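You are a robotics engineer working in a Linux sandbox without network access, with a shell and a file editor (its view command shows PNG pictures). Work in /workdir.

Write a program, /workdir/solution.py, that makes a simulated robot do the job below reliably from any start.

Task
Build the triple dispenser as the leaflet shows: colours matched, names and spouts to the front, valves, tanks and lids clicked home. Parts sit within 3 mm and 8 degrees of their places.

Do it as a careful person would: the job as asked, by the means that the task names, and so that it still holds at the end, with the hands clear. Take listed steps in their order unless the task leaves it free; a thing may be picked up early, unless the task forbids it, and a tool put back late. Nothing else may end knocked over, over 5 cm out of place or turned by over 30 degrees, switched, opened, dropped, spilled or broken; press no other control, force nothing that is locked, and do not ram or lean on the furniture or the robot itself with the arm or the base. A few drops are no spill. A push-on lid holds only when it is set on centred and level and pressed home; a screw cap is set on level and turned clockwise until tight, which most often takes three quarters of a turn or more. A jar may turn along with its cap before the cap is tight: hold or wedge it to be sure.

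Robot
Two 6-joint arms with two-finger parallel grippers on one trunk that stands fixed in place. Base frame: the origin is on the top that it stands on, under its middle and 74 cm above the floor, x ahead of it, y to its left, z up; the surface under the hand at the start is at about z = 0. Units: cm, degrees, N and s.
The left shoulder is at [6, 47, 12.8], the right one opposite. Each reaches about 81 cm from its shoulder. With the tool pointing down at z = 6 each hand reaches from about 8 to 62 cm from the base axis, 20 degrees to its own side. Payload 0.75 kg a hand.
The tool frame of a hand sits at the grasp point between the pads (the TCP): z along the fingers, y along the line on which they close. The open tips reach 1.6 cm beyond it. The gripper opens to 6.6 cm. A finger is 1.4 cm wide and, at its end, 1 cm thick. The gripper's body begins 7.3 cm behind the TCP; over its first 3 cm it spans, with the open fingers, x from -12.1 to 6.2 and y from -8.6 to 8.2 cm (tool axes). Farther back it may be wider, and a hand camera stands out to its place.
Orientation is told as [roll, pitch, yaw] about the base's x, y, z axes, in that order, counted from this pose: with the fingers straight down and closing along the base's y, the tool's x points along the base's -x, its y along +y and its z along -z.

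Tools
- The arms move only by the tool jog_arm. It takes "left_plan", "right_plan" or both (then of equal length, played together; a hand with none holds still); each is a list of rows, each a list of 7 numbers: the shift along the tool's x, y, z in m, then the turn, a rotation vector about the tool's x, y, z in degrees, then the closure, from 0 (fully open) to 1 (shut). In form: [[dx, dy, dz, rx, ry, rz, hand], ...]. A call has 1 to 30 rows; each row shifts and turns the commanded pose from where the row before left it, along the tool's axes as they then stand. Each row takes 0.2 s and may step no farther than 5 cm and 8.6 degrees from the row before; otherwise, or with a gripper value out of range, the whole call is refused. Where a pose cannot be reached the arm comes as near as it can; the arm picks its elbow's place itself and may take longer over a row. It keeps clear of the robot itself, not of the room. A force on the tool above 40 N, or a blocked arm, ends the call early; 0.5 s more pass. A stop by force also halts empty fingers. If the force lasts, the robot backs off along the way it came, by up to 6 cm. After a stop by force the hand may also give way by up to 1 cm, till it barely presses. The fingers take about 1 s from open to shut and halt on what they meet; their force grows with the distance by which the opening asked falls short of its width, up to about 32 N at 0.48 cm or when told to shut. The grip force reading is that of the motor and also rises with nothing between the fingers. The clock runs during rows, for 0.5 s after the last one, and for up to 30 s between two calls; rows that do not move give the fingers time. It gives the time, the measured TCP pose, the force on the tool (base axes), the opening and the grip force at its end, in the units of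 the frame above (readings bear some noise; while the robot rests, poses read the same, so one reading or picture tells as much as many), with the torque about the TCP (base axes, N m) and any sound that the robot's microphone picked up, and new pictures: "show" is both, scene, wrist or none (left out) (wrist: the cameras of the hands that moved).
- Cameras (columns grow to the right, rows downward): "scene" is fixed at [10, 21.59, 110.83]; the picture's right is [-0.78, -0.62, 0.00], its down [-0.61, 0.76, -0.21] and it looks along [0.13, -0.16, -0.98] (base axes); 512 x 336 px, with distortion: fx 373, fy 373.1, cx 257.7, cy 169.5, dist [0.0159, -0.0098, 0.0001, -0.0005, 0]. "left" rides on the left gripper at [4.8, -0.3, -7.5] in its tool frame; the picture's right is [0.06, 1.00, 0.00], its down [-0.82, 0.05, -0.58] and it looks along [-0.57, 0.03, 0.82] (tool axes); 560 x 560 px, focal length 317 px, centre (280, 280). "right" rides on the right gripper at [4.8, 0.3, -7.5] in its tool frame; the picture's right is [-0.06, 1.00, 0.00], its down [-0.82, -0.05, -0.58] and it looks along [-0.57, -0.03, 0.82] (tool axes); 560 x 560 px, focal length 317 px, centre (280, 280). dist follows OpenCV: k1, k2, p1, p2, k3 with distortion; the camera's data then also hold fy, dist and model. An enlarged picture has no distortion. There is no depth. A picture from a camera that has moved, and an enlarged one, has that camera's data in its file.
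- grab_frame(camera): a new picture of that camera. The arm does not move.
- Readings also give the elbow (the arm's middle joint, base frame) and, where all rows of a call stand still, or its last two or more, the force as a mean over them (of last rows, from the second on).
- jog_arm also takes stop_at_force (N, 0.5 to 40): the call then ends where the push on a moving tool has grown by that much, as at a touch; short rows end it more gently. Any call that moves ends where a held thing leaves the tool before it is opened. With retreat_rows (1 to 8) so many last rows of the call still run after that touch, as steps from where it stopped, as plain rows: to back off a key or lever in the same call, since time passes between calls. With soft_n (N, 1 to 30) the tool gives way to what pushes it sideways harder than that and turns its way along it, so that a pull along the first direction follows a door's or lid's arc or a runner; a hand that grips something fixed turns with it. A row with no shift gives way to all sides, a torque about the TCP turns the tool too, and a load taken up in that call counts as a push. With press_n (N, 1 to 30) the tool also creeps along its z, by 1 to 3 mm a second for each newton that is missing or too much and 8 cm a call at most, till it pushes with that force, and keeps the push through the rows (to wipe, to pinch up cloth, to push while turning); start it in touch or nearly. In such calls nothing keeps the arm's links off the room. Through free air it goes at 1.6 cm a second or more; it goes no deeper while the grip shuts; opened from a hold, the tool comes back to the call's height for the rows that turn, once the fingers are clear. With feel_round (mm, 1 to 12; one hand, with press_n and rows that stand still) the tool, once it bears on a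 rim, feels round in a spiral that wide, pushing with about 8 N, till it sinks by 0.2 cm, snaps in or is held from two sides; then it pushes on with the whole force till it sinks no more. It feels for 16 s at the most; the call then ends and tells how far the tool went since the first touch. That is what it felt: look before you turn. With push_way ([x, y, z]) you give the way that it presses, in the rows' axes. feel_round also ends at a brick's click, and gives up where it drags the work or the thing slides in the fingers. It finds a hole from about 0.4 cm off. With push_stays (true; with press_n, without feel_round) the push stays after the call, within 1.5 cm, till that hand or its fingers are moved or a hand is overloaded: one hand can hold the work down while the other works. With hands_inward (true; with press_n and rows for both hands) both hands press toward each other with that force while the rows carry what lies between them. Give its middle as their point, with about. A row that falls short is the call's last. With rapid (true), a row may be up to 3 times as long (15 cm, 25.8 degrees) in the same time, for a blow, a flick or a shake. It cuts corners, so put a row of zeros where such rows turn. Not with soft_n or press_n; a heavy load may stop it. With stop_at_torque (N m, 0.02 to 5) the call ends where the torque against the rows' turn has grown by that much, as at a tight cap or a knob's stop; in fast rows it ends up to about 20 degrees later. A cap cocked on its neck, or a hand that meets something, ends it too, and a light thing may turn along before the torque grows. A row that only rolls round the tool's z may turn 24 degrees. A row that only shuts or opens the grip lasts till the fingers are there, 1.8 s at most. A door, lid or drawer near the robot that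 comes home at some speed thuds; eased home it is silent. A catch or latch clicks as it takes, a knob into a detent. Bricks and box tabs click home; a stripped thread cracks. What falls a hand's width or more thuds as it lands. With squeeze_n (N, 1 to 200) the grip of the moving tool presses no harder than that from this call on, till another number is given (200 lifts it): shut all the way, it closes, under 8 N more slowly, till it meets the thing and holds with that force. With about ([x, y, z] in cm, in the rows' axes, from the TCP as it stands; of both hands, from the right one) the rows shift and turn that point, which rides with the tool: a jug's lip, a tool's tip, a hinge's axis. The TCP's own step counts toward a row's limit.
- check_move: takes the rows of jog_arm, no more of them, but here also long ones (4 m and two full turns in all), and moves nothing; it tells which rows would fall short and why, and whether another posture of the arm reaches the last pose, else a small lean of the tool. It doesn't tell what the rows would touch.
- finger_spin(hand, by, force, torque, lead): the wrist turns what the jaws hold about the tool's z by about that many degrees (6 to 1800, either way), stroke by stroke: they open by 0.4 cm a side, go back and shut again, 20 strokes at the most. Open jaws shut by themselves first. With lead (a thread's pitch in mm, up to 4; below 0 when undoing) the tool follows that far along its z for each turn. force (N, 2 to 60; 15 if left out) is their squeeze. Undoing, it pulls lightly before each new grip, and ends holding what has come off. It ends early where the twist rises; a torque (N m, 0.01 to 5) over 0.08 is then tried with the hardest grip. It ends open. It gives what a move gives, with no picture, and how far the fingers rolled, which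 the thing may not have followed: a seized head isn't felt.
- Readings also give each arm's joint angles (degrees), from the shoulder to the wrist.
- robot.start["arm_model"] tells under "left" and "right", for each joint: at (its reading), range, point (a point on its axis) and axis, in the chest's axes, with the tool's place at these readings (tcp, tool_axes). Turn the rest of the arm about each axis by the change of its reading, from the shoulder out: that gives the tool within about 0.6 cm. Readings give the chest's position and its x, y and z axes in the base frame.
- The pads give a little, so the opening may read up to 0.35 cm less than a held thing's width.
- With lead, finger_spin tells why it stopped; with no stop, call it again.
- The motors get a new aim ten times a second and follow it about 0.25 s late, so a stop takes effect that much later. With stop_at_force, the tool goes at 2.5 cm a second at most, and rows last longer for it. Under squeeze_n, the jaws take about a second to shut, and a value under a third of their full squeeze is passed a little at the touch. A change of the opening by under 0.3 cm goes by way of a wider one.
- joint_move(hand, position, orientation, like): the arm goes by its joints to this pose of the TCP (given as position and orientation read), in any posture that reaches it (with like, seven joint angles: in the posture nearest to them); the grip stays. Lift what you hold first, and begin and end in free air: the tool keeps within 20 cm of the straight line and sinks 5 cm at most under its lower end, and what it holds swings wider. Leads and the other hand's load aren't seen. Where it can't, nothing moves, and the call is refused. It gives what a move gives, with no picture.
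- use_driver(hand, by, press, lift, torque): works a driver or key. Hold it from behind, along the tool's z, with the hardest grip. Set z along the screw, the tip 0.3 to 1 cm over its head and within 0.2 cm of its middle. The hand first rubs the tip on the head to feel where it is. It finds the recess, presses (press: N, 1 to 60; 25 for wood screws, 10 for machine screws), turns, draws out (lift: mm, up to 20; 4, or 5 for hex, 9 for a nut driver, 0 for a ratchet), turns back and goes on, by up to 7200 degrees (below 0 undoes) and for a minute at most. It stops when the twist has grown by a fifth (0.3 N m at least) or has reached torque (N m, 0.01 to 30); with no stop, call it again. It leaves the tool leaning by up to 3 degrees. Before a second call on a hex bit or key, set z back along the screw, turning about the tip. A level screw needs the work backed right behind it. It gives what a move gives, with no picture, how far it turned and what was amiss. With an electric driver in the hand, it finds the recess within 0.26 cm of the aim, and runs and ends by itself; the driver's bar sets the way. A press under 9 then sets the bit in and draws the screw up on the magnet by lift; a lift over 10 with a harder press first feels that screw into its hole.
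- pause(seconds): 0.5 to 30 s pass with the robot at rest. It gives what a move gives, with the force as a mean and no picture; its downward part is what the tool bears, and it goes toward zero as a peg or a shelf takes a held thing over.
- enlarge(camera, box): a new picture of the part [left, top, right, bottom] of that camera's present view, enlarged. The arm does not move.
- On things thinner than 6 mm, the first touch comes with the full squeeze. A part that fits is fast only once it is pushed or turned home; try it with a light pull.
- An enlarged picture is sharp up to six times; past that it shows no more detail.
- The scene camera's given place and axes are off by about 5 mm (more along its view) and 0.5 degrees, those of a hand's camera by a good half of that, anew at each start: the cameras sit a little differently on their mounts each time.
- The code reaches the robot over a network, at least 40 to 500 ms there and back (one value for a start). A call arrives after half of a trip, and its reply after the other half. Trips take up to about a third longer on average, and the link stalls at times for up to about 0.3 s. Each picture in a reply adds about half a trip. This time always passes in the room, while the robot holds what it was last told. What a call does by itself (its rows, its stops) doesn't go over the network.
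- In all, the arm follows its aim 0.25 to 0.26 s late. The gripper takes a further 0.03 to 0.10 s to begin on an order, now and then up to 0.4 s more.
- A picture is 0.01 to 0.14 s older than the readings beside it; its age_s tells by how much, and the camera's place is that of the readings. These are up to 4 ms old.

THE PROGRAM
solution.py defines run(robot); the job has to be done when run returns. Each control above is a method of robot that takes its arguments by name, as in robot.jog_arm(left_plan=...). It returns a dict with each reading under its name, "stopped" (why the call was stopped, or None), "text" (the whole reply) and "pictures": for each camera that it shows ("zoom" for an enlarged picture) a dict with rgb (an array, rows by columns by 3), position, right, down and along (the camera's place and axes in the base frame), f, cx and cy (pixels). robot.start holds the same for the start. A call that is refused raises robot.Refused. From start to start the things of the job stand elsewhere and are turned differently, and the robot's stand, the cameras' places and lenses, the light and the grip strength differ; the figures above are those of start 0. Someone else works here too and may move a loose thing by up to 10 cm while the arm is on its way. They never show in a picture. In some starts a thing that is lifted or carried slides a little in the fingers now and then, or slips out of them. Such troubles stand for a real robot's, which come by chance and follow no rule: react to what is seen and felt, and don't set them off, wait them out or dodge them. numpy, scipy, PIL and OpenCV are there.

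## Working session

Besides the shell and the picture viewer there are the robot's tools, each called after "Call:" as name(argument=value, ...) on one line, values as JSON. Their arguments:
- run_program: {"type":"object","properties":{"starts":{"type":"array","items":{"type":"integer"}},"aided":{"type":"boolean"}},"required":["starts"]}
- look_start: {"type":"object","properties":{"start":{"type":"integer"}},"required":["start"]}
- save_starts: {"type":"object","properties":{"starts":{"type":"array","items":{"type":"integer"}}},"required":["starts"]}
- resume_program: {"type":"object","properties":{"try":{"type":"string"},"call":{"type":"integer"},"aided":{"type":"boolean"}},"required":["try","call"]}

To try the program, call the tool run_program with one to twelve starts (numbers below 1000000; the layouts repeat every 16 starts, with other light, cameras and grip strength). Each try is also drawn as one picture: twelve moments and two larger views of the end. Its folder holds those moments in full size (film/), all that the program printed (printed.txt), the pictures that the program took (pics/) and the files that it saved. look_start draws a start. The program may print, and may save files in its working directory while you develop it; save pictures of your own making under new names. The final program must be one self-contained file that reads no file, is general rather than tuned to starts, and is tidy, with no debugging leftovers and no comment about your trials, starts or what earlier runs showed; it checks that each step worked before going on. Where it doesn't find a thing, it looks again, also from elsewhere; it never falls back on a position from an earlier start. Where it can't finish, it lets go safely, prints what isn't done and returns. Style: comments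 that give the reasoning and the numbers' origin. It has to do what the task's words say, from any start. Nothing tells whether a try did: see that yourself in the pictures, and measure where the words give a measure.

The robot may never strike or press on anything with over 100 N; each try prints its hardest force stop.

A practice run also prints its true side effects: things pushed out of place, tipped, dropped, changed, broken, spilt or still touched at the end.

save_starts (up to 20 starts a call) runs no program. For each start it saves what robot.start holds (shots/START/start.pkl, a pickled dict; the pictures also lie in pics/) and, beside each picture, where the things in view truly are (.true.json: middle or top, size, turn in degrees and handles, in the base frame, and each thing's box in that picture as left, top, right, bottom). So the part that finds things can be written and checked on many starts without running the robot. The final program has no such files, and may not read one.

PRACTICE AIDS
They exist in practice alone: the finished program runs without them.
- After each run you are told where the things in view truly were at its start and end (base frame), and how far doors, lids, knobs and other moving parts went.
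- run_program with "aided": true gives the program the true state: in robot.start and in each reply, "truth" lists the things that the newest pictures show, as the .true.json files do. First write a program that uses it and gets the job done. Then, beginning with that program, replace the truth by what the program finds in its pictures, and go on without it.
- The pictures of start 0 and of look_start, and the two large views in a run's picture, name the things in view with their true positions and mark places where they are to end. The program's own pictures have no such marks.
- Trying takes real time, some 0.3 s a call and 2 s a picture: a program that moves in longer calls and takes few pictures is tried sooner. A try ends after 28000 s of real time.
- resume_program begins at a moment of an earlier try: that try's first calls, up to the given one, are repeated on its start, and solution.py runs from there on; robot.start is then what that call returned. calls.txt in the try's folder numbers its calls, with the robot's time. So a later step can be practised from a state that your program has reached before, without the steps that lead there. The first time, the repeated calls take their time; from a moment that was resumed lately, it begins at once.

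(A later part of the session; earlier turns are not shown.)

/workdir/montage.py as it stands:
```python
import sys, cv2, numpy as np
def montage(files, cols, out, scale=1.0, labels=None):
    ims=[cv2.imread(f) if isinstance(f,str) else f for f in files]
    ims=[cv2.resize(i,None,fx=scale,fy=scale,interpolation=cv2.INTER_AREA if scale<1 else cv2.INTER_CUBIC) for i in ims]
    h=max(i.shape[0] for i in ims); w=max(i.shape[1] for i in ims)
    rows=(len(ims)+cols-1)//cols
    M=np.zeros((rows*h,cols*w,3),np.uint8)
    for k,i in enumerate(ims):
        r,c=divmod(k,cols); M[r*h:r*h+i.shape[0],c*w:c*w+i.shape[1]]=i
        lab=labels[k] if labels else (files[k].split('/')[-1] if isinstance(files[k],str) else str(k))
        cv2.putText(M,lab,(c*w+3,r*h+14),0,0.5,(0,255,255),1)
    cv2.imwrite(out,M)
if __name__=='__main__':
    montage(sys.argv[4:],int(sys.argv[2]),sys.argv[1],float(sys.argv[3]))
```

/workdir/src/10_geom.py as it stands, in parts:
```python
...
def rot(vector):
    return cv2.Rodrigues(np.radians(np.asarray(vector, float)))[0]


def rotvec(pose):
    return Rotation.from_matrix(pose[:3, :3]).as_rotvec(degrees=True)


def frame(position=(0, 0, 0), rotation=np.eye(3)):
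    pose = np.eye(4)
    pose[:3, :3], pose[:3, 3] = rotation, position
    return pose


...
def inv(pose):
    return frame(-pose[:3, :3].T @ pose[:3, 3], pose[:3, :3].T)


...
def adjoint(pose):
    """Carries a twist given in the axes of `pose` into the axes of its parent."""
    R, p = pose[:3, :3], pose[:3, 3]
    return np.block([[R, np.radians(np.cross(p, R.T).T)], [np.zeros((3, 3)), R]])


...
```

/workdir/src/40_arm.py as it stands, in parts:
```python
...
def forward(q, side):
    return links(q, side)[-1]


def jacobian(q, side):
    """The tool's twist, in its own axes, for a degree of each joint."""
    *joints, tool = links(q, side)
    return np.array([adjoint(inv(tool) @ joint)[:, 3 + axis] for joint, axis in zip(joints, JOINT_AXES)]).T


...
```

View /workdir/v/a.png

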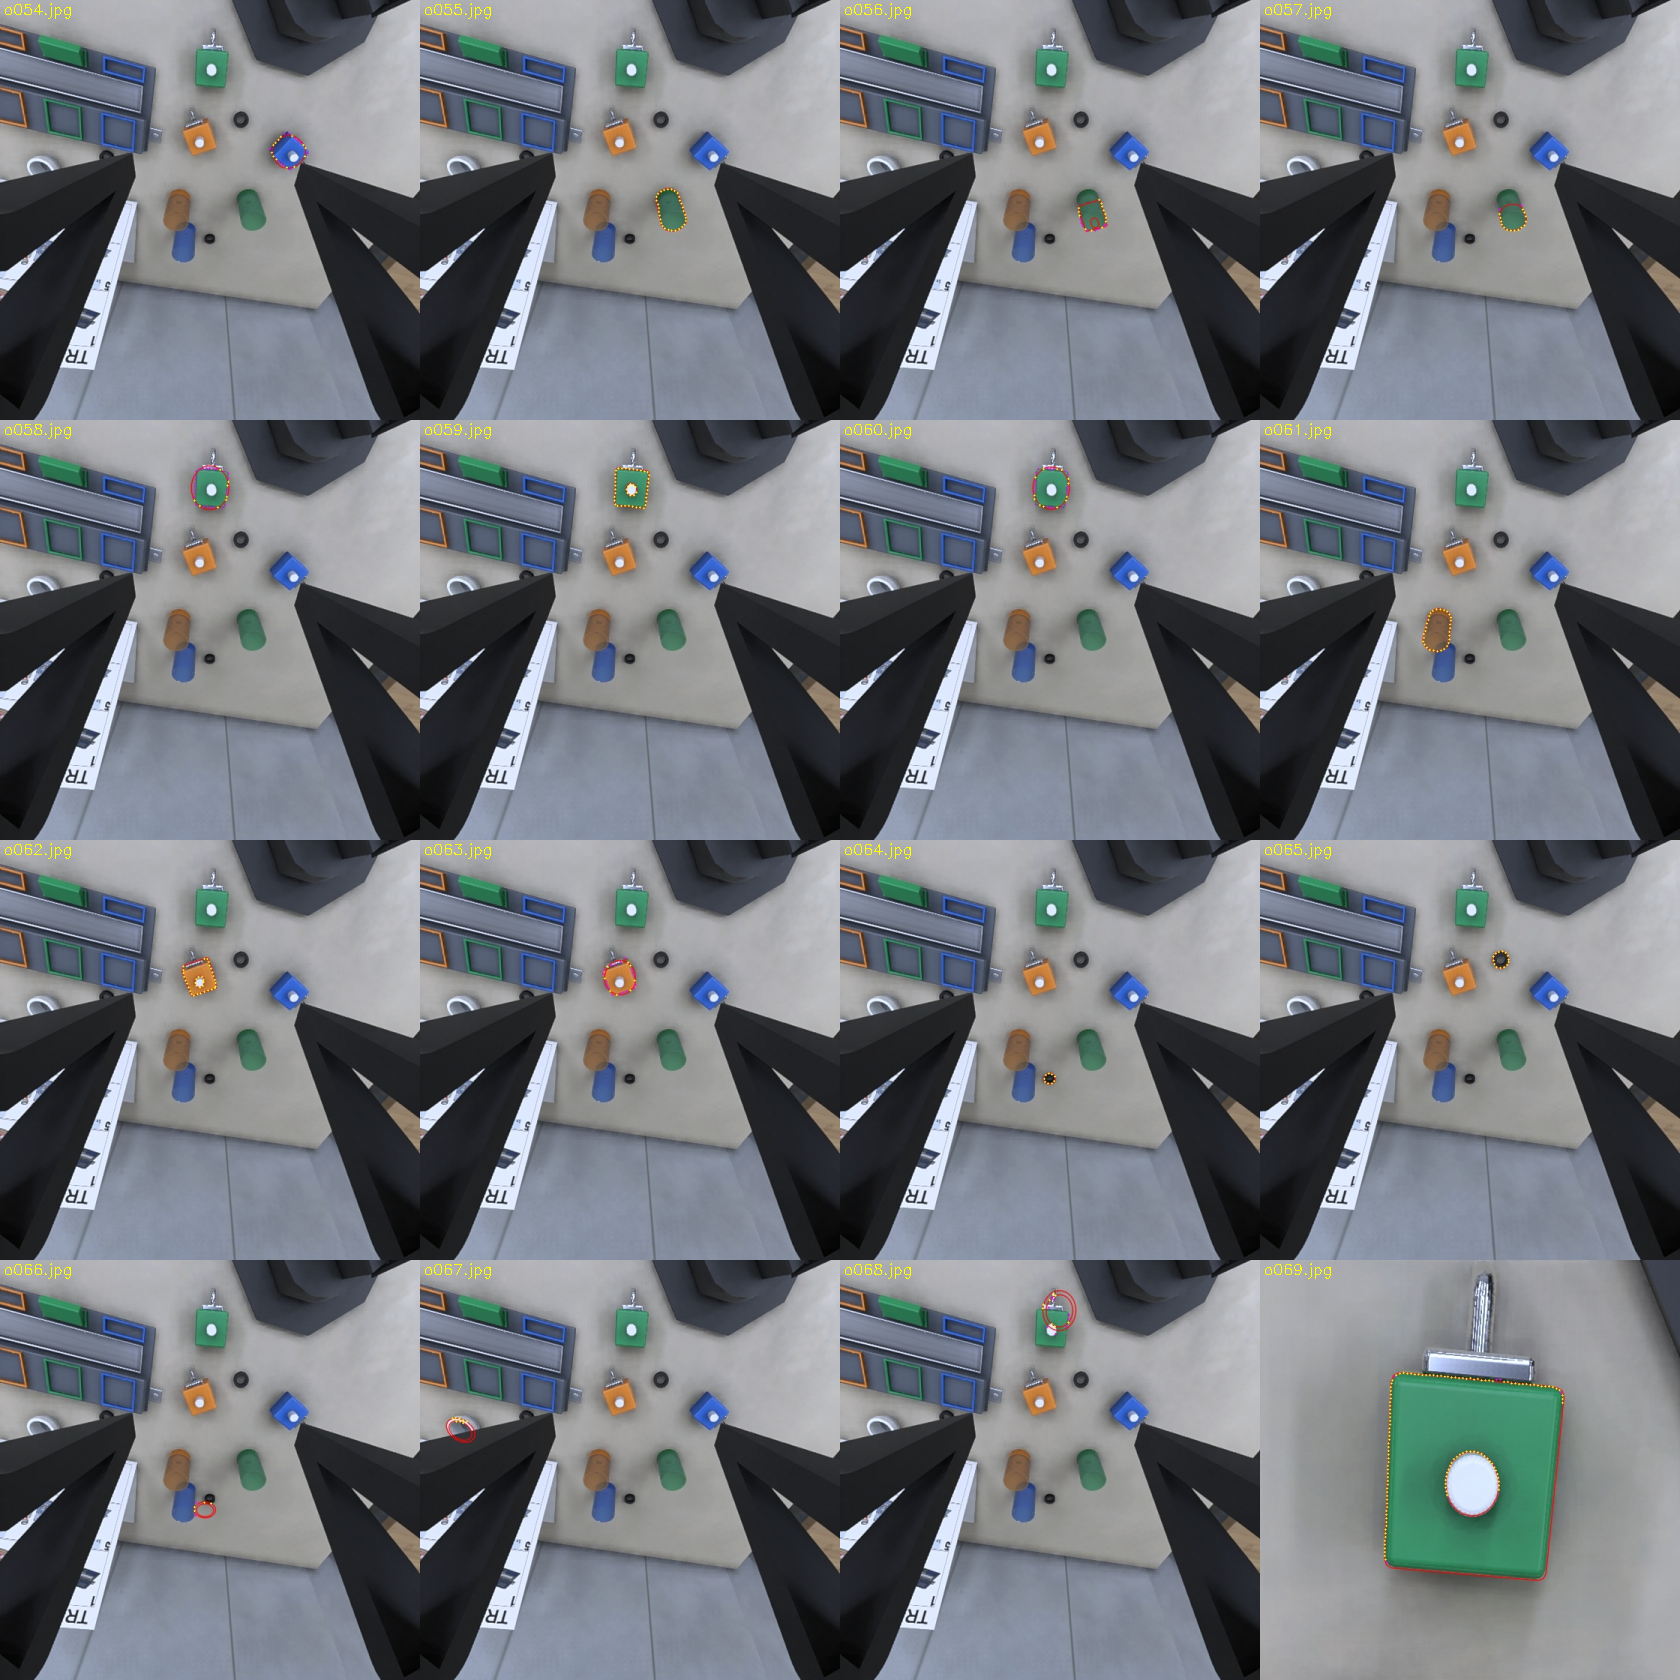

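```bash
cd /workdir && cat > an4.py <<'EOF'
from dbg import *
D=pickle.load(open(sys.argv[1],'rb'))
def tau(d):
    r=d['r']; P=forward(d['q'],'left'); J=adjoint(frame(rotation=P[:3,:3]))@jacobian(d['q'],'left')
    F=np.array(r.get('left_mean force') or r['left_contact_force']); T=np.array(r['left_wrist_torque'])
    return -(np.degrees(J[:3].T@F)/100+J[3:].T@T)
for d in D: d['tau']=tau(d)
if __name__=='__main__':
  for name in sys.argv[2:]:
    S=[d for d in D if d['tag'].startswith(name)]; c0=S[0]['cmd']
    for d in S: print(d['tag'][len(name):].ljust(8),*('%5.2f %5.2f %5.2f |'%((d['cmd']-c0)[j],(d['q']-c0)[j],d['tau'][j]) for j in(0,1,2,4)))
EOF
python3 an4.py runs/015_start3/d.pkl far
```

```text
 go       0.00 -0.13  0.08 |  0.00  3.01 -0.30 |  0.00  0.14  0.96 |  0.00  0.61  1.07 |
 still    0.00 -0.11  0.15 |  0.00  2.97 -1.47 |  0.00 -0.40 -0.96 |  0.00  0.60 -0.21 |
 still    0.00 -0.09  0.23 |  0.00  2.83 -1.37 |  0.00 -0.31 -0.77 |  0.00  0.44 -0.05 |
 still    0.00 -0.06  0.10 |  0.00  2.78 -1.02 |  0.00 -0.36 -0.32 |  0.00  0.45  0.22 |
 still    0.00 -0.05  0.11 |  0.00  2.84 -0.82 |  0.00 -0.63 -0.20 |  0.00  0.56  0.22 |
 still    0.00 -0.06  0.09 |  0.00  2.77 -0.37 |  0.00 -0.62  0.52 |  0.00  0.52  0.69 |
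 still    0.00 -0.05  0.18 |  0.00  2.70 -0.23 |  0.00 -0.59  0.80 |  0.00  0.46  0.91 |
 out     -0.00 -0.01  0.08 |  0.09  2.62 -0.37 | -0.16 -0.53  0.70 |  0.07  0.39  0.86 |
 out     -0.00 -0.01  0.13 |  0.19  2.58 -0.99 | -0.33 -0.61 -0.45 |  0.14  0.39  0.13 |
 out     -0.00 -0.04  0.14 |  0.28  2.52 -0.80 | -0.49 -0.69 -0.30 |  0.21  0.44  0.14 |
 out     -0.00 -0.01  0.12 |  0.37  2.46 -0.65 | -0.66 -0.68 -0.05 |  0.28  0.39  0.38 |
 out     -0.00  0.03  0.02 |  0.47  2.50 -1.44 | -0.82 -1.18 -1.65 |  0.35  0.74 -0.82 |
 out     -0.00  0.01  0.02 |  0.56  2.37 -1.25 | -0.99 -1.07 -1.30 |  0.43  0.67 -0.55 |
 out     -0.00  0.03 -0.01 |  0.66  2.49 -1.14 | -1.15 -1.41 -1.05 |  0.50  0.90 -0.36 |
 out     -0.00  0.03  0.09 |  0.75  2.42 -0.92 | -1.32 -1.41 -0.78 |  0.57  0.86 -0.21 |
 out     -0.00  0.04 -0.02 |  0.85  2.38 -1.39 | -1.49 -1.54 -1.76 |  0.64  1.02 -0.95 |
 out     -0.00  0.03 -0.02 |  0.94  2.34 -1.32 | -1.66 -1.56 -1.58 |  0.72  0.99 -0.81 |
 out     -0.00  0.03 -0.02 |  1.04  2.32 -1.47 | -1.83 -1.78 -2.14 |  0.79  1.03 -1.32 |
 out     -0.00  0.03  0.14 |  1.13  2.36 -0.85 | -2.00 -1.96 -1.15 |  0.87  1.16 -0.69 |
 out     -0.00  0.06 -0.01 |  1.23  2.44 -1.04 | -2.17 -2.20 -1.49 |  0.94  1.24 -0.94 |
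 out     -0.00  0.05  0.13 |  1.33  2.33 -0.82 | -2.35 -2.12 -1.27 |  1.02  1.15 -0.81 |
 in      -0.00  0.01  0.05 |  1.17  2.30 -0.99 | -2.06 -2.12 -1.44 |  0.89  1.10 -0.90 |
 in      -0.00  0.01 -0.05 |  1.01  2.30  1.09 | -1.77 -1.96  1.94 |  0.77  1.13  1.36 |
 in      -0.00  0.01  0.05 |  0.85  2.31  1.18 | -1.49 -1.72  2.13 |  0.64  0.97  1.48 |
 in      -0.00  0.01  0.02 |  0.69  2.24  0.94 | -1.21 -1.55  1.99 |  0.52  0.88  1.48 |
 in      -0.00  0.01  0.16 |  0.53  2.28  1.08 | -0.93 -1.52  2.13 |  0.40  0.91  1.55 |
 in      -0.00  0.02  0.02 |  0.37  2.25  1.03 | -0.66 -1.22  2.26 |  0.28  0.84  1.69 |
 in      -0.00  0.00  0.04 |  0.22  2.18  1.10 | -0.38 -0.96  2.37 |  0.16  0.75  1.78 |
 in      -0.00  0.01  0.02 |  0.06  2.07  1.07 | -0.11 -0.51  2.51 |  0.05  0.50  1.92 |
 in       0.00  0.01  0.06 | -0.09  2.12  0.71 |  0.16 -0.55  2.10 | -0.07  0.60  1.68 |
 in       0.00  0.04  0.09 | -0.25  2.05  0.81 |  0.43 -0.29  2.32 | -0.19  0.41  1.89 |
 in       0.00  0.04 -0.01 | -0.40  1.95  0.93 |  0.70 -0.06  2.47 | -0.30  0.28  1.96 |
 in       0.00  0.05  0.04 | -0.55  1.92  1.03 |  0.96  0.55  2.79 | -0.41 -0.00  2.20 |
 in       0.00  0.03  0.04 | -0.70  1.84  0.92 |  1.23  0.92  2.72 | -0.53 -0.29  2.18 |
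 in       0.00  0.05  0.16 | -0.85  1.79  0.60 |  1.49  0.96  2.27 | -0.64 -0.28  1.95 |
 tan      0.02  0.04  0.13 | -0.85  1.61  0.51 |  1.49  1.22  2.07 | -0.64 -0.36  1.80 |
 tan      0.05  0.04 -0.01 | -0.85  1.58  0.23 |  1.49  1.21  1.85 | -0.64 -0.32  1.76 |
 tan      0.07  0.05 -0.04 | -0.85  1.54  0.33 |  1.48  1.22  1.71 | -0.64 -0.39  1.53 |
 tan      0.09  0.05  0.06 | -0.85  1.52  0.13 |  1.48  1.19  1.48 | -0.64 -0.34  1.44 |
 tan      0.11  0.05  0.08 | -0.85  1.49 -0.32 |  1.48  1.16  0.77 | -0.64 -0.28  0.94 |
 tan      0.13  0.07  0.08 | -0.85  1.37  0.31 |  1.48  1.33  1.39 | -0.64 -0.42  1.22 |
 tan      0.16  0.08  0.08 | -0.85  1.34  0.20 |  1.48  1.27  1.24 | -0.64 -0.34  1.12 |
 tan      0.18  0.09  0.00 | -0.85  1.32  0.16 |  1.48  1.25  1.15 | -0.64 -0.30  1.07 |
 tan      0.20  0.11  0.06 | -0.85  1.23  0.20 |  1.48  1.36  1.09 | -0.64 -0.42  0.98 |
 tan      0.22  0.14  0.00 | -0.84  1.24 -0.72 |  1.48  1.23 -0.24 | -0.64 -0.31  0.22 |
 tan      0.24  0.16  0.12 | -0.84  1.21 -0.53 |  1.48  1.19 -0.09 | -0.64 -0.34  0.25 |
 tan      0.26  0.18 -0.09 | -0.84  1.22 -0.32 |  1.48  1.10  0.30 | -0.64 -0.25  0.45 |
 tanback  0.23  0.22  0.06 | -0.84  1.07  0.31 |  1.48  1.35  1.19 | -0.64 -0.45  1.00 |
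 tanback  0.20  0.23  0.10 | -0.85  1.05  0.07 |  1.48  1.35  0.95 | -0.64 -0.43  0.87 |
 tanback  0.17  0.22 -0.10 | -0.85  1.11 -0.61 |  1.48  1.19 -0.22 | -0.64 -0.33  0.22 |
 tanback  0.13  0.22  0.03 | -0.85  1.04 -0.73 |  1.48  1.21 -0.38 | -0.64 -0.38  0.10 |
 tanback  0.10  0.20 -0.07 | -0.85  1.05 -0.52 |  1.48  1.09 -0.17 | -0.64 -0.26  0.15 |
 tanback  0.07  0.20 -0.02 | -0.85  1.02  0.21 |  1.48  1.10  1.01 | -0.64 -0.25  0.91 |
 tanback  0.03  0.18 -0.04 | -0.85  1.01  0.01 |  1.49  1.09  0.84 | -0.64 -0.23  0.83 |
 tanback  0.00  0.16 -0.12 | -0.85  0.91 -0.62 |  1.49  1.20 -0.56 | -0.64 -0.34 -0.16 |
 tanback -0.03  0.08 -0.11 | -0.85  0.92  0.18 |  1.49  1.10  0.76 | -0.64 -0.25  0.67 |
 tanback -0.06  0.06  0.00 | -0.85  0.88  0.26 |  1.49  1.14  0.91 | -0.64 -0.26  0.78 |
 tanback -0.10  0.05 -0.05 | -0.85  0.85  0.22 |  1.49  1.18  1.00 | -0.64 -0.26  0.87 |
 tanback -0.13  0.03 -0.08 | -0.85  0.78 -0.07 |  1.49  1.27  0.23 | -0.64 -0.38  0.25 |
 updown  -0.13  0.01  0.03 | -0.85  0.81  0.96 |  1.49  1.66  2.41 | -0.64 -0.30  1.84 |
 updown  -0.13 -0.00 -0.12 | -0.85  0.70  0.91 |  1.49  1.34  2.10 | -0.64 -0.27  1.55 |
 updown  -0.13 -0.03 -0.15 | -0.85  0.71  0.99 |  1.49  0.74  1.95 | -0.64  0.12  1.35 |
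 updown  -0.13 -0.00  0.06 | -0.85  0.66  1.11 |  1.49  1.57  2.24 | -0.64 -0.45  1.56 |
 updown  -0.13  0.01  0.01 | -0.85  0.74  1.05 |  1.49  1.04  1.90 | -0.64 -0.31  1.25 |
 updown  -0.13  0.01  0.04 | -0.85  0.69  0.95 |  1.49  1.12  1.99 | -0.64 -0.24  1.41 |
 updown  -0.13 -0.07 -0.15 | -0.85  0.61  1.11 |  1.49  1.01  1.90 | -0.64 -0.24  1.24 |
 updown  -0.13 -0.09  0.09 | -0.85  0.57  0.94 |  1.49  0.28  1.36 | -0.64  0.13  0.79 |
 updown  -0.13 -0.08  0.12 | -0.85  0.64  1.31 |  1.49  0.16  1.78 | -0.64  0.27  0.99 |
 updown  -0.13 -0.06  0.23 | -0.85  0.57  1.01 |  1.49  0.17  1.41 | -0.64  0.13  0.80 |
 side    -0.13  0.19 -0.19 | -0.85  0.63  1.12 |  1.49  0.84  1.95 | -0.64 -0.11  1.26 |
 side    -0.13  0.16 -0.13 | -0.85  0.62  0.42 |  1.49  0.88  0.53 | -0.64 -0.14  0.27 |
 side    -0.13  0.22  0.02 | -0.85  0.48  1.07 |  1.49  1.75  2.18 | -0.64 -0.56  1.51 |
 side    -0.13  0.09  0.02 | -0.85  0.50  0.35 |  1.49  1.73  1.01 | -0.64 -0.56  0.80 |
 side    -0.13  0.02 -0.10 | -0.85  0.48  0.08 |  1.49  1.68  0.87 | -0.64 -0.49  0.85 |
 side    -0.13 -0.04  0.01 | -0.85  0.53 -1.50 |  1.49  1.20 -1.95 | -0.64  0.14 -1.05 |
 side    -0.13 -0.01 -0.13 | -0.85  0.44 -0.00 |  1.49  1.28  0.41 | -0.64  0.05  0.42 |
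 side    -0.13 -0.02 -0.07 | -0.85  0.47 -1.27 |  1.49  0.37 -2.20 | -0.64  0.33 -1.45 |
 down    -0.13 -0.02 -0.21 | -0.91  0.50  0.70 |  2.17  0.65  0.83 | -1.26 -0.18  0.41 |
 down    -0.13 -0.04  0.02 | -0.97  0.35  1.10 |  2.84  1.64  1.71 | -1.87 -0.92  1.01 |
 down    -0.13 -0.05 -0.04 | -1.01  0.35  1.21 |  3.49  2.26  1.82 | -2.48 -1.54  1.08 |
 down    -0.13 -0.05  0.08 | -1.05  0.47  0.93 |  4.13  2.83  1.47 | -3.08 -2.14  0.86 |
 down    -0.13 -0.04 -0.05 | -1.07  0.40  1.08 |  4.74  3.87  1.86 | -3.67 -3.00  1.15 |
 down    -0.13 -0.06  0.07 | -1.09  0.39  1.12 |  5.34  4.37  1.89 | -4.25 -3.49  1.16 |
 down    -0.13 -0.07 -0.08 | -1.09  0.41  1.15 |  5.93  4.81  1.84 | -4.83 -3.95  1.08 |
 down    -0.13 -0.06 -0.09 | -1.09  0.29  1.14 |  6.50  6.12  1.98 | -5.41 -4.95  1.20 |
 down    -0.13 -0.07  0.05 | -1.09  0.30  0.93 |  7.06  6.94  2.08 | -5.97 -5.56  1.40 |
 down    -0.13 -0.07  0.06 | -1.07  0.25  0.91 |  7.60  7.61  2.11 | -6.53 -6.19  1.43 |
```

```bash
cd /workdir && cat > an5.py <<'EOF'
from dbg import *
D=pickle.load(open(sys.argv[1],'rb'))
R=rot((0,0,-np.degrees(.1)))
for name in sys.argv[2:]:
    S=[d for d in D if d['tag'].startswith(name)]; c0=forward(S[0]['cmd'],'left')
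    for k,d in enumerate(S):
        r=d['r']; C=forward(d['cmd'],'left'); P=forward(d['q'],'left'); F=R@np.array(r.get('left_mean force') or r['left_contact_force'])
        if k%2==0 or 'still' in d['tag']: print(d['tag'][len(name):].ljust(8),'%3.0f'%r['clock'],'c',R@(C-c0)[:3,3],'d',R@(P-C)[:3,3],R@rotvec(P@inv(C)),'e',(d['q']-d['cmd'])[[1,2,4]],F.round(1))
EOF
python3 an5.py runs/015_start3/d.pkl mid near | sed 's/  */ /g'
```

```text
 go 164 c [0. 0. 0.] d [ 0.44 0.45 -0.78] [-0.28 1.12 -0.03] e [ 1.73 -1.1 0.49] [5.3 0.4 2.8]
 still 165 c [0. 0. 0.] d [ 0.42 0.44 -0.81] [-0.28 1.22 -0.03] e [ 1.76 -1.08 0.55] [5.7 0.5 2.7]
 still 167 c [0. 0. 0.] d [ 0.41 0.42 -0.82] [-0.28 1.22 -0.03] e [ 1.73 -1.02 0.52] [4.8 0.4 2.3]
 still 168 c [0. 0. 0.] d [ 0.39 0.4 -0.82] [-0.28 1.22 -0.03] e [ 1.7 -0.98 0.5 ] [4.2 0.3 1.8]
 still 170 c [0. 0. 0.] d [ 0.38 0.4 -0.83] [-0.28 1.22 -0.03] e [ 1.68 -0.93 0.47] [3.8 0.3 1.6]
 still 171 c [0. 0. 0.] d [ 0.37 0.39 -0.83] [-0.28 1.22 -0.13] e [ 1.65 -0.89 0.46] [3.3 0.2 1.4]
 still 173 c [0. 0. 0.] d [ 0.37 0.39 -0.83] [-0.28 1.22 -0.13] e [ 1.65 -0.89 0.46] [2.8 0.3 1.1]
 out 176 c [ 0.06 -0. 0. ] d [ 0.31 0.31 -0.83] [-0.28 1.22 -0.13] e [ 1.52 -0.7 0.4 ] [ 0.5 0.4 -0.5]
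 out 180 c [ 0.12 -0. 0. ] d [ 0.26 0.27 -0.79] [-0.28 1.12 -0.13] e [ 1.34 -0.5 0.28] [ 0.3 0.3 -0.5]
 out 184 c [ 0.18 -0. 0. ] d [ 0.19 0.19 -0.8 ] [-0.28 1.12 -0.13] e [ 1.18 -0.25 0.19] [1.4 0.5 0.3]
 out 187 c [ 0.24 -0. 0. ] d [ 0.1 0.11 -0.8 ] [-0.28 1.12 -0.13] e [0.99 0.04 0.09] [0.9 0.5 0.1]
 out 191 c [ 0.3 -0. 0. ] d [ 0.06 0.09 -0.76] [-0.28 1.02 -0.23] e [ 0.82 0.21 -0.01] [-1. 0.2 -0.9]
 out 194 c [ 0.36 -0. 0. ] d [ 0.06 0.06 -0.7 ] [-0.28 1.02 -0.23] e [0.83 0.09 0.1 ] [-2.1 -0. -1. ]
 out 198 c [ 0.42 -0. 0. ] d [ 0.01 0.04 -0.68] [-0.28 0.92 -0.23] e [ 0.64 0.34 -0.05] [0.2 0.2 0.1]
 in 202 c [ 0.32 -0. 0. ] d [ 0.08 -0.04 -0.76] [-0.28 1.02 -0.23] e [0.86 0.15 0.01] [ 5. -0. 2.8]
 in 205 c [ 0.22 -0. 0. ] d [ 0.14 -0.04 -0.81] [-0.28 1.12 -0.23] e [ 1.07 -0.06 0.11] [ 3.8 -0.3 1.8]
 in 209 c [ 0.12 -0. 0. ] d [ 0.13 -0.05 -0.93] [-0.28 1.32 -0.23] e [ 1.18 -0. 0.14] [ 6.2 -0.1 2.7]
 in 212 c [ 0.02 -0. 0. ] d [ 0.19 -0.04 -0.96] [-0.28 1.32 -0.13] e [ 1.31 -0.14 0.14] [ 4.1 -0.2 1.6]
 in 216 c [-0.08 -0. 0. ] d [ 0.27 -0.05 -0.96] [-0.28 1.32 -0.23] e [ 1.49 -0.39 0.22] [3.8 0.1 1.1]
 in 219 c [-0.18 -0. 0. ] d [ 0.32 -0.03 -1.01] [-0.28 1.42 -0.13] e [ 1.67 -0.56 0.31] [ 5.7 -0.1 2.1]
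 in 223 c [-0.28 0. 0. ] d [ 0.25 -0.05 -1.31] [-0.28 1.82 -0.13] e [ 1.79 -0.17 0.2 ] [6.2 0.5 1.8]
 tan 226 c [-0.28 0.04 0. ] d [ 0.2 -0.08 -1.35] [-0.28 1.82 -0.13] e [1.68 0.07 0.07] [ 7.7 -0.2 2.7]
 tan 230 c [-0.28 0.08 0. ] d [ 0.14 -0.08 -1.39] [-0.28 1.92 -0.13] e [1.63 0.22 0.07] [ 7.9 -0.5 2.7]
 tan 234 c [-0.28 0.12 0. ] d [ 0.12 -0.1 -1.34] [-0.28 1.82 -0.13] e [1.52 0.29 0.01] [ 3.7 -0. 0.8]
 tan 237 c [-0.28 0.16 0. ] d [ 0.12 -0.11 -1.28] [-0.28 1.72 -0.13] e [ 1.44 0.31 -0.02] [ 3.1 -0. 0. ]
 tan 241 c [-0.28 0.2 0. ] d [ 0.12 -0.09 -1.25] [-0.28 1.62 -0.13] e [ 1.37 0.34 -0.09] [ 1.2 -0.3 -0.7]
 tan 244 c [-0.28 0.24 0. ] d [ 0.15 -0.12 -1.14] [-0.28 1.52 -0.13] e [1.38 0.13 0.02] [-0.2 -0. -1.4]
 tanback 248 c [-0.28 0.18 0. ] d [ 0.15 -0.07 -1.08] [-0.28 1.42 -0.13] e [ 1.3 0.13 -0.01] [ 0.4 0. -1. ]
 tanback 251 c [-0.28 0.12 0. ] d [ 0.13 0.01 -1.06] [-0.28 1.42 -0.13] e [1.26 0.15 0.01] [ 2.7 -0.2 0.6]
 tanback 255 c [-0.28 0.06 0. ] d [ 0.14 0.08 -1.02] [-0.28 1.32 -0.13] e [ 1.19 0.18 -0.05] [-0.1 0.2 -1.3]
 tanback 259 c [-0.28 -0. 0. ] d [ 0.14 0.11 -0.96] [-0.28 1.32 -0.13] e [1.21 0.04 0.08] [2.2 0.2 0.2]
 tanback 262 c [-0.28 -0.06 0. ] d [ 0.11 0.09 -0.93] [-0.28 1.32 -0.13] e [1.15 0.06 0.11] [ 1.2 0.5 -0.2]
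 tanback 266 c [-0.28 -0.12 0. ] d [ 0.11 0.12 -0.91] [-0.28 1.22 -0.23] e [1.07 0.15 0. ] [ 1.3 0.3 -0. ]
 updown 270 c [-0.28 -0.12 0. ] d [ 0.04 -0.07 -0.86] [-0.28 1.42 -0.13] e [1.08 0.04 0.3 ] [ 6. -0.1 2.9]
 updown 274 c [-0.28 -0.12 0. ] d [ 0.14 -0.03 -0.6 ] [-0.28 1.12 -0.13] e [ 1.08 -0.46 0.5 ] [ 5. -0.1 2.4]
 updown 278 c [-0.28 -0.12 0. ] d [ 0.19 0.01 -0.39] [-0.28 0.82 -0.13] e [ 0.99 -0.73 0.56] [ 4.2 -0.1 2.5]
 updown 282 c [-0.28 -0.12 0. ] d [ 0.1 -0. -0.8] [-0.28 1.12 -0.13] e [0.98 0.07 0.07] [5.1 0.4 2.8]
 updown 286 c [-0.28 -0.12 0. ] d [ 0.03 -0.02 -0.88] [-0.28 1.32 -0.13] e [0.96 0.24 0.11] [ 5.6 -0.3 2.6]
 side 290 c [-0.28 -0.12 0. ] d [ 0.06 0.05 -0.81] [-0.28 1.22 -0.13] e [0.98 0.09 0.15] [-2.8 0.4 -1.8]
 side 294 c [-0.28 -0.12 0. ] d [ 0.06 0.05 -0.83] [-0.28 1.22 -0.13] e [0.97 0.13 0.11] [4.2 0.3 2. ]
 side 297 c [-0.28 -0.12 0. ] d [ 0.05 0.08 -0.81] [-0.28 1.22 -0.13] e [0.94 0.15 0.13] [ 0.1 0.1 -0.7]
 side 301 c [-0.28 -0.12 0. ] d [ 0.03 0.08 -0.77] [-0.28 1.12 -0.13] e [0.82 0.25 0.05] [ 0.1 0.5 -0.8]
 down 305 c [-0.28 -0.12 -0.6 ] d [ 0.07 -0.03 -0.69] [-0.28 1.02 -0.13] e [0.86 0.04 0.12] [5.2 0.1 2.7]
 down 308 c [-0.28 -0.12 -1.2 ] d [ 0.06 -0.06 -0.61] [-0.28 1.02 -0.23] e [ 0.88 -0.14 0.28] [4.8 0. 2.8]
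 down 312 c [-0.28 -0.12 -1.8 ] d [ 0.17 -0.07 -0.47] [-0.28 0.62 -0.23] e [ 0.83 -0.33 0.12] [3.8 0.1 2.7]
 down 316 c [-0.28 -0.12 -2.4 ] d [ 0.1 -0.08 -0.45] [-0.28 0.72 -0.23] e [ 0.76 -0.27 0.23] [ 4.1 -0. 2.4]
 down 319 c [-0.28 -0.12 -3. ] d [ 0.15 -0.08 -0.26] [-0.28 0.62 -0.23] e [ 0.78 -0.67 0.5 ] [ 3.2 -0.2 2.6]
 go 322 c [0. 0. 0.] d [-0.02 -0.21 0.46] [-0.2 -0.16 -0.14] e [-0.41 -0.46 0.7 ] [ 0.8 -0.4 2. ]
 still 324 c [0. 0. 0.] d [-0.05 -0.19 0.42] [-0.2 -0.06 -0.14] e [-0.37 -0.42 0.72] [ 0.9 -0.3 2.3]
 still 325 c [0. 0. 0.] d [-0.04 -0.18 0.38] [-0.2 -0.06 -0.14] e [-0.35 -0.36 0.65] [ 0.5 -0.3 2.2]
 still 327 c [0. 0. 0.] d [-0.06 -0.17 0.34] [-0.2 0.04 -0.14] e [-0.29 -0.34 0.68] [ 0.2 -0.3 1.9]
 still 328 c [0. 0. 0.] d [-0.09 -0.15 0.3 ] [-0.2 0.04 -0.14] e [-0.32 -0.23 0.59] [-0.6 -0.2 1.5]
 still 330 c [0. 0. 0.] d [-0.1 -0.14 0.28] [-0.2 0.04 -0.14] e [-0.33 -0.19 0.55] [-0.7 -0.4 1.5]
 still 332 c [0. 0. 0.] d [-0.1 -0.14 0.26] [-0.2 0.14 -0.14] e [-0.25 -0.23 0.62] [-1. -0.4 1.4]
 out 335 c [ 0.06 -0. -0. ] d [-0.09 -0.14 0.11] [-0.2 0.14 -0.14] e [-0.14 -0.05 0.34] [-1.1 -0.1 1.5]
 out 339 c [ 0.12 -0. -0. ] d [-0.14 -0.13 0.04] [-0.2 0.24 -0.14] e [-0.13 0.07 0.3 ] [-1.9 -0.3 0.6]
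 out 342 c [ 0.18 -0. -0. ] d [-0.18 -0.12 -0.01] [-0.2 0.24 -0.14] e [-0.17 0.21 0.19] [-2.1 -0.3 0.7]
 out 346 c [ 0.24 -0. -0. ] d [-0.2 -0.09 -0.11] [-0.2 0.34 -0.14] e [-0.07 0.31 0.1 ] [-2.1 -0.4 0.2]
 out 349 c [ 0.3 -0. -0. ] d [-0.15 -0.01 -0.16] [-0.3 0.34 -0.14] e [0.04 0.27 0.02] [-3.5 -0.2 -0.2]
 out 353 c [ 0.36 -0. -0. ] d [-0.18 -0.01 -0.16] [-0.3 0.24 -0.14] e [-0.07 0.41 -0.1 ] [-2.7 -0.3 -0. ]
 out 357 c [ 0.42 -0. -0. ] d [-0.17 -0.03 -0.15] [-0.3 0.24 -0.14] e [-0.06 0.38 -0.07] [-2.7 0.2 -0.2]
 in 360 c [ 0.32 -0. -0. ] d [-0.04 -0.03 -0.15] [-0.3 0.24 -0.14] e [ 0.17 0.1 -0.03] [-1.9 0. 0.1]
 in 364 c [ 0.22 -0. -0. ] d [ 0.03 -0.05 -0.2 ] [-0.3 0.24 -0.14] e [ 0.32 0.02 -0.11] [1.7 0.1 1.2]
 in 367 c [ 0.12 -0. -0. ] d [-0.01 -0.05 -0.31] [-0.3 0.44 -0.24] e [ 0.44 0.1 -0.11] [1.8 0.5 0.7]
 in 371 c [ 0.02 -0. -0. ] d [ 0.08 -0.07 -0.31] [-0.3 0.54 -0.24] e [ 0.67 -0.15 0.03] [ 2.5 -0. 0.8]
 in 374 c [-0.08 -0. -0. ] d [ 0.13 -0.06 -0.34] [-0.3 0.64 -0.14] e [ 0.84 -0.29 0.09] [ 2.3 -0.1 0.1]
 in 378 c [-0.18 -0. -0. ] d [ 0.15 -0.05 -0.4 ] [-0.3 0.64 -0.14] e [ 0.91 -0.26 -0.02] [3.6 0.2 0.9]
 in 382 c [-0.28 -0. -0. ] d [ 0.03 -0.05 -0.59] [-0.31 1.14 -0.13] e [ 1.13 -0.12 0.12] [4.7 0. 0.9]
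 tan 385 c [-0.28 0.04 -0. ] d [-0.06 -0.11 -0.63] [-0.31 1.14 -0.13] e [1.01 0.11 0.02] [4.1 0.1 0.5]
 tan 389 c [-0.28 0.08 -0. ] d [-0.08 -0.14 -0.62] [-0.31 1.14 -0.13] e [0.95 0.16 0.03] [ 2.4 -0.2 0.1]
 tan 392 c [-0.28 0.12 -0. ] d [-0.09 -0.14 -0.61] [-0.31 1.04 -0.13] e [ 0.87 0.23 -0.06] [ 1.7 -0.1 -0.5]
 tan 396 c [-0.28 0.16 -0. ] d [-0.08 -0.14 -0.6 ] [-0.31 1.04 -0.13] e [ 0.89 0.19 -0.04] [ 1.9 -0.3 0.1]
 tan 399 c [-0.28 0.2 -0. ] d [-0.08 -0.12 -0.58] [-0.31 0.94 -0.13] e [ 0.81 0.24 -0.11] [ 1.8 -0.4 0.1]
 tan 403 c [-0.28 0.24 -0. ] d [-0.08 -0.11 -0.57] [-0.3 0.94 -0.23] e [ 0.81 0.22 -0.09] [ 0.6 -0.4 -1.2]
 tanback 406 c [-0.28 0.18 -0. ] d [-0.05 -0.04 -0.54] [-0.31 0.94 -0.13] e [ 0.83 0.13 -0.02] [ 0.5 -0.2 -0.2]
 tanback 410 c [-0.28 0.12 -0. ] d [-0.06 0.01 -0.52] [-0.3 0.84 -0.23] e [ 0.75 0.18 -0.09] [ 1.1 0.5 -0.3]
 tanback 414 c [-0.28 0.06 -0. ] d [-0.1 0.05 -0.52] [-0.3 0.84 -0.23] e [ 0.68 0.27 -0.11] [ 1.3 0.1 -0.2]
 tanback 417 c [-0.28 -0. -0. ] d [-0.07 0.06 -0.49] [-0.3 0.84 -0.23] e [ 0.7 0.18 -0.04] [-0.2 0.4 -0.7]
 tanback 421 c [-0.28 -0.06 -0. ] d [-0.04 0.05 -0.45] [-0.3 0.74 -0.23] e [ 0.67 0.13 -0.07] [ 0.8 0.1 -0.5]
 tanback 424 c [-0.28 -0.12 -0. ] d [-0.02 0.05 -0.42] [-0.3 0.74 -0.13] e [ 0.68 0.06 -0. ] [-0.8 0.4 -1.1]
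 updown 428 c [-0.28 -0.12 -0. ] d [-0.07 0.03 -0.46] [-0.3 0.64 -0.14] e [ 0.57 0.28 -0.2 ] [3.4 0.4 1.6]
 updown 432 c [-0.28 -0.12 -0. ] d [ 0.13 0.09 -0.21] [-0.3 0.44 -0.14] e [ 0.64 -0.32 0.12] [2.5 0.4 1.9]
 updown 436 c [-0.28 -0.12 -0. ] d [ 0.1 0.02 -0.06] [-0.3 0.34 -0.14] e [ 0.43 -0.38 0.29] [2.7 0.2 2.2]
 updown 440 c [-0.28 -0.12 -0. ] d [ 0.18 -0.05 0.09] [-0.3 0.34 -0.14] e [ 0.48 -0.73 0.59] [2.2 0.3 1.9]
 updown 444 c [-0.28 -0.12 -0. ] d [-0.07 -0.07 -0.18] [-0.3 0.74 -0.23] e [ 0.45 -0.16 0.44] [3.7 0.5 1.6]
 side 448 c [-0.28 -0.12 -0. ] d [-0.02 -0.06 -0.22] [-0.3 0.54 -0.14] e [ 0.44 -0.07 0.16] [1.3 0.2 1.4]
 side 452 c [-0.28 -0.12 -0. ] d [ 0.03 0.05 -0.23] [-0.3 0.44 -0.14] e [ 0.46 -0.07 0.05] [-1.4 0.5 0.9]
 side 456 c [-0.28 -0.12 -0. ] d [ 0.08 0.07 -0.23] [-0.3 0.34 -0.14] e [ 0.49 -0.11 -0.05] [-1. 0.5 0.4]
 side 460 c [-0.28 -0.12 -0. ] d [ 0.1 -0.02 -0.25] [-0.3 0.44 -0.14] e [ 0.61 -0.2 0.03] [1.6 0.4 0.2]
 down 464 c [-0.28 -0.12 -0.6 ] d [ 0.03 -0.01 0.08] [-0.3 0.24 -0.14] e [ 0.15 -0.34 0.42] [1.9 0. 2.2]
 down 467 c [-0.28 -0.12 -1.2 ] d [ 0.15 -0.01 0.16] [-0.3 -0.16 -0.24] e [ 0.06 -0.4 0.18] [1.2 0.6 2.5]
 down 471 c [-0.28 -0.12 -1.8 ] d [ 0.06 -0.05 0.19] [-0.3 -0.16 -0.24] e [-0.14 -0.23 0.21] [1.1 0.4 2.6]
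 down 474 c [-0.28 -0.12 -2.4 ] d [ 0.11 -0.04 0.21] [-0.3 -0.16 -0.24] e [-0.07 -0.35 0.26] [1.1 0.2 2.5]
 down 478 c [-0.28 -0.12 -3. ] d [ 0.03 -0.02 0.07] [-0.3 -0.16 -0.14] e [-0.11 -0.02 -0.04] [ 1.1 -0.4 2.8]
```

```bash
cd /workdir && python3 - <<'EOF'
from dbg import *
D=pickle.load(open('runs/015_start3/d.pkl','rb'))
R=rot((0,0,-np.degrees(.1)))
for k,d in enumerate(D):
    if 'go' in d['tag']:
        for e in D[max(k-1,0):k+1]: print(e['tag'],e['cmd'],e['q'],e['r']['left_joint angles'])
for n in('far','mid','near'):
    for t in('updown','side','down'):
        E=np.array([R@(forward(d['q'],'left')-forward(d['cmd'],'left'))[:3,3] for d in D if d['tag']==n+' '+t])
        print(n,t,'x',E[:,0],'y',E[:,1],'z',E[:,2])
for d in D[:8]+D[87:94]: print(d['r']['left_joint angles'],d['q'],d['r']['left_elbow'],d['r']['left_wrist_torque'])
EOF
grep -h "pop" runs/014_*/detail.txt | cut -c1-110| sed 's/  */ /g'
```

```text
far go [ 6.   36.35 48.57  0.69 92.91 -0.07] [ 5.88 39.37 48.71  0.1  93.52 -0.02] [-5.9, 39.5, 0.0, 48.6, -0.1, 93.6, 0.0]
far down [ 5.87 35.28 56.18  0.69 86.37 -0.27] [ 5.94 36.61 56.18  0.3  86.72 -0.08] [-5.9, 36.7, 0.0, 56.1, -0.3, 86.7, 0.0]
mid go [ 5.23 16.51 69.86  0.2  91.61 -0.78] [ 5.94 18.24 68.76 -0.1  92.1  -0.06] [-5.9, 18.4, 0.0, 68.6, 0.1, 92.3, 0.0]
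mid down [ 5.08 15.85 76.56  0.21 85.57 -0.96] [ 5.11 16.63 75.89 -0.08 86.07 -0.69] [-5.1, 16.7, 0.0, 75.8, 0.0, 86.1, 0.7]
near go [  5.89  -2.53 111.06   0.11  71.73  -0.08] [  5.66  -2.93 110.6   -0.11  72.43  -0.11] [-5.7, -2.8, 0.0, 110.5, 0.1, 72.5, 0.0]
far updown x [-0.1  -0.01  0.05 -0.02  0.1   0.05  0.08  0.18  0.17  0.21] y [-0.01 -0.02 -0.04 -0.02 -0.01 -0.   -0.08 -0.1  -0.09 -0.07] z [-1.63 -1.36 -1.06 -1.44 -1.24 -1.24 -1.1  -0.68 -0.69 -0.63]
far side x [ 0.09  0.08 -0.05 -0.04 -0.05 -0.12 -0.11  0.08] y [ 0.16  0.13  0.19  0.07  0.01 -0.06 -0.03 -0.04] z [-1.04 -1.05 -1.37 -1.38 -1.34 -1.13 -1.09 -0.64]
far down x [ 0.17  0.11  0.13  0.15  0.1   0.09  0.1  -0.02 -0.1  -0.13] y [-0.04 -0.05 -0.06 -0.06 -0.05 -0.07 -0.08 -0.07 -0.08 -0.08] z [-0.51 -0.59 -0.62 -0.73 -0.91 -0.86 -0.81 -1.09 -1.22 -1.23]
mid updown x [0.16 0.04 0.12 0.14 0.05 0.19 0.16 0.1  0.12 0.03] y [-0.04 -0.07 -0.04 -0.03 -0.02  0.01  0.02 -0.   -0.01 -0.02] z [-0.84 -0.86 -0.47 -0.6  -0.84 -0.39 -0.54 -0.8  -0.75 -0.88]
mid side x [0.04 0.06 0.07 0.06 0.04 0.05 0.03 0.03] y [0.05 0.05 0.03 0.05 0.05 0.08 0.13 0.08] z [-0.85 -0.81 -0.81 -0.83 -0.83 -0.81 -0.77 -0.77]
mid down x [0.01 0.07 0.06 0.06 0.05 0.17 0.05 0.1  0.14 0.15] y [ 0.07 -0.03 -0.07 -0.06 -0.09 -0.07 -0.09 -0.08 -0.07 -0.08] z [-0.72 -0.69 -0.61 -0.61 -0.6  -0.47 -0.5  -0.45 -0.26 -0.26]
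near updown x [ 0.1  -0.07  0.15  0.13  0.05  0.1   0.06  0.18  0.14 -0.07] y [ 0.04  0.03  0.09  0.09  0.1   0.02  0.01 -0.05 -0.07 -0.07] z [-0.21 -0.46 -0.18 -0.21 -0.21 -0.06 -0.07  0.09  0.07 -0.18]
near side x [-0.01 -0.02 -0.01  0.03  0.06  0.08  0.12  0.1 ] y [-0.04 -0.06  0.    0.05 -0.03  0.07  0.01 -0.02] z [-0.2  -0.22 -0.23 -0.23 -0.21 -0.23 -0.23 -0.25]
near down x [0.09 0.03 0.14 0.15 0.12 0.06 0.07 0.11 0.07 0.03] y [-0.01 -0.01 -0.01 -0.01 -0.05 -0.05 -0.05 -0.04 -0.04 -0.02] z [-0.01  0.08  0.24  0.16  0.21  0.19  0.22  0.21  0.11  0.07]
[-5.9, 39.5, 0.0, 48.6, -0.1, 93.6, 0.0] [ 5.88 39.37 48.71  0.1  93.52 -0.02] [29.67, 49.28, 32.21] [-0.07, 0.19, 0.02]
[-5.9, 39.4, 0.0, 48.1, -0.1, 93.5, 0.0] [ 5.89 39.32 48.17  0.1  93.5  -0.01] [29.67, 49.28, 32.21] [-0.09, 0.13, 0.02]
[-5.9, 39.4, 0.0, 48.0, -0.1, 93.5, 0.0] [ 5.91 39.18 48.26  0.1  93.35  0.01] [29.67, 49.28, 32.21] [-0.01, 0.09, 0.01]
[-5.9, 39.3, 0.0, 47.9, -0.1, 93.5, 0.0] [ 5.94 39.13 48.21  0.1  93.36 -0.06] [29.67, 49.28, 32.21] [-0.02, 0.09, 0.03]
[-5.9, 39.3, 0.0, 47.9, -0.1, 93.5, 0.0] [ 5.95 39.19 47.94  0.1  93.47 -0.04] [29.28, 49.18, 32.5] [-0.05, 0.1, 0.0]
[-5.9, 39.2, 0.0, 47.9, -0.1, 93.5, 0.0] [ 5.94 39.12 47.95  0.1  93.42 -0.05] [29.34, 49.26, 32.29] [-0.02, 0.14, 0.0]
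[-5.9, 39.1, 0.0, 47.9, -0.1, 93.4, 0.0] [ 5.95 39.05 47.98  0.1  93.37 -0.04] [29.34, 49.26, 32.29] [-0.02, 0.12, 0.01]
[-6.0, 39.1, 0.0, 47.9, -0.1, 93.4, 0.0] [ 5.99 38.97 48.04  0.1  93.3   0.  ] [29.34, 49.26, 32.29] [-0.08, 0.15, 0.02]
[-5.9, 18.4, 0.0, 68.6, 0.1, 92.3, 0.0] [ 5.94 18.24 68.76 -0.1  92.1  -0.06] [21.3, 48.62, 39.12] [-0.03, 0.18, -0.01]
[-5.9, 18.4, 0.0, 68.6, 0.1, 92.2, 0.0] [ 5.93 18.27 68.77 -0.1  92.16 -0.07] [21.3, 48.62, 39.12] [-0.02, 0.16, 0.03]
[-5.9, 18.3, 0.0, 68.7, 0.1, 92.2, 0.0] [ 5.91 18.24 68.83 -0.1  92.13 -0.1 ] [21.3, 48.62, 39.12] [-0.01, 0.12, -0.01]
[-5.9, 18.3, 0.0, 68.7, 0.1, 92.2, 0.0] [ 5.88 18.21 68.87 -0.1  92.12 -0.12] [21.3, 48.62, 39.12] [-0.05, 0.14, -0.01]
[-5.9, 18.3, 0.0, 68.8, 0.1, 92.2, 0.0] [ 5.87 18.19 68.93 -0.1  92.08 -0.13] [20.91, 48.52, 39.32] [-0.02, 0.09, 0.02]
[-5.9, 18.3, 0.0, 68.8, 0.1, 92.2, 0.0] [ 5.86 18.16 68.97 -0.1  92.07 -0.04] [20.91, 48.52, 39.32] [-0.03, 0.1, 0.02]
[-5.9, 18.3, 0.0, 68.8, 0.1, 92.1, 0.0] [ 5.86 18.16 68.97 -0.1  92.07 -0.04] [20.91, 48.52, 39.32] [-0.05, 0.14, -0.04]
down t280 [-0.11 -0.07 0.71] [-0.12 0.29 -0.01] F [ 1.9 -3.9 10.8] w 4.68 pop
ENTER t330 [0.15 0.03 2.15] [-0.57 -0.37 0.06] F [ 6.3 -6.3 20.3] w 4.6 pop
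JAM t330 [0.09 0.05 2.14] [-0.53 -0.3 0.06] F [ 6.3 -6.3 20.3] w 4.6 pop
 3 t274 [-0.07 0.14 0.27] [ 0.29 0.16 -0.01] F [ 1.7 -1.2 1.5] w 2.48 pop
eased t313 [ 0.22 -0.36 0.67] [0.3 0.28 0.04] F [-1.9 3.8 2.1] w 4.66 pop
seen t313 [ 0.22 -0.4 0.58] [-0.15 0.07 0.2 ] F [-1.9 3.8 2.1] w 4.66 pop
eased t416 [ 0.1 0.1 -0.02] [-2.72 1.73 0.42] F [-4.6 -7.9 -2. ] w 5.29 pop
seen t416 [ 0.03 0.12 -0.04] [-1.18 0.6 0.63] F [-4.6 -7.9 -2. ] w 5.29 pop
 3 t316 [ 0.09 -0.14 0.68] [-0.4 -0.17 -0.07] F [ 0.1 -0.6 1. ] w 4.73 pop
 3 t367 [ 0.01 -0.02 0.01] [0.1 0.05 0.11] F [ 0.1 -0.9 10.6] w 4.45 pop
eased t410 [-0.08 0.07 -0.04] [0.29 0.03 0.24] F [ 0.6 -1.6 6.3] w 5.31 pop, snap
seen t410 [-0.04 0.05 -0.11] [ 0.12 -0.29 0.2 ] F [ 0.6 -1.6 6.3] w 5.31 pop, snap
```

```bash
cd /workdir
sed -n 4,22p runs/014_start9/detail.txt | cut -c1-130 | sed 's/  */ /g'; python3 montage.py v/a.png 3 1 $(ls runs/014_start9/o0{03,06,07,08,09,12}.jpg)
```

```text
== green plate left [ -0. -0. -90.] -89.70315306514375
 fit 1 1 55 0.85 [-0.05 -0.33 -0.32 -0.05 0.31 -0.23] [0.03 0.04 0.18 0.58 0.61 0.41]
 fit 2 1 72 0.97 [ 0. -0. -0.35 0.58 0.51 0.2 ] [0.01 0.03 0.06 0.54 0.38 0.27]
picked w 1.28 [-0.04 0. -0.16 0.08 -0.12 -0.12]
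 fit 3 1 73 0.64 [ 0.03 -0.19 0.05 5.21 0.05 0.65] [0.02 0.03 0.04 1.03 0.57 0.31]
q [-62.67 11.42 115.1 0. 53.48 27.03]
 fit 4 26 199 0.79 [ 0.16 -0.16 -0.07 -0.37 -0.67 0.2 ] [0.01 0.01 0.04 0.16 0.31 0.06]
 fit 5 1 67 0.42 [-0.3 0.01 -0.01 1.18 2.26 -1.49] [0.03 0.03 0.05 0.92 0.54 0.59]
at t134 [0.03 0.03 2.01] [-0.01 0.38 0.19] F [ 0.8 -0.9 2.2] w 1.28 
 fit 6 26 175 0.72 [ 0.06 -0.01 -0.04 0.01 -0.35 0.14] [0.01 0.01 0.03 0.15 0.29 0.07]
 fit 7 1 61 0.33 [-0.35 0.02 -0.02 1.19 1.67 -0.84] [0.02 0.04 0.06 0.93 0.67 0.58]
 fit 8 26 188 0.60 [ 0.02 -0.02 0.03 -0.21 0.11 0. ] [0.01 0.01 0.05 0.23 0.27 0.07]
 fit 9 1 136 0.27 [-0.33 0.31 -0.21 1.88 1.94 -0.5 ] [0.02 0.05 0.1 0.99 0.25 0.35]
seen t134 [0.02 0.13 2.01] [0.05 0.29 0.02] F [ 0.8 -0.9 2.2] w 1.28 
ready t137 [ 0.04 -0.04 1.46] [0.28 0.01 0.02] F [ 1.1 -0.2 1.8] w 1.28 
ready t139 [-0.08 -0.05 1.21] [-0.03 -0.09 -0.09] F [ 0.7 -1.1 2. ] w 1.28 
ready t140 [-0.05 -0. 1.17] [-0.03 -0.09 -0.09] F [-0. -0.8 2.5] w 1.28 
ready t141 [-0. -0.01 1.1 ] [-0.13 -0.09 -0.1 ] F [ 0.2 -1.2 2.8] w 1.28 
ENTER t142 [ 0.01 -0.02 0.74] [-0.26 -0.18 0.39] F [-0.6 1.9 16. ] w 1.28 
```

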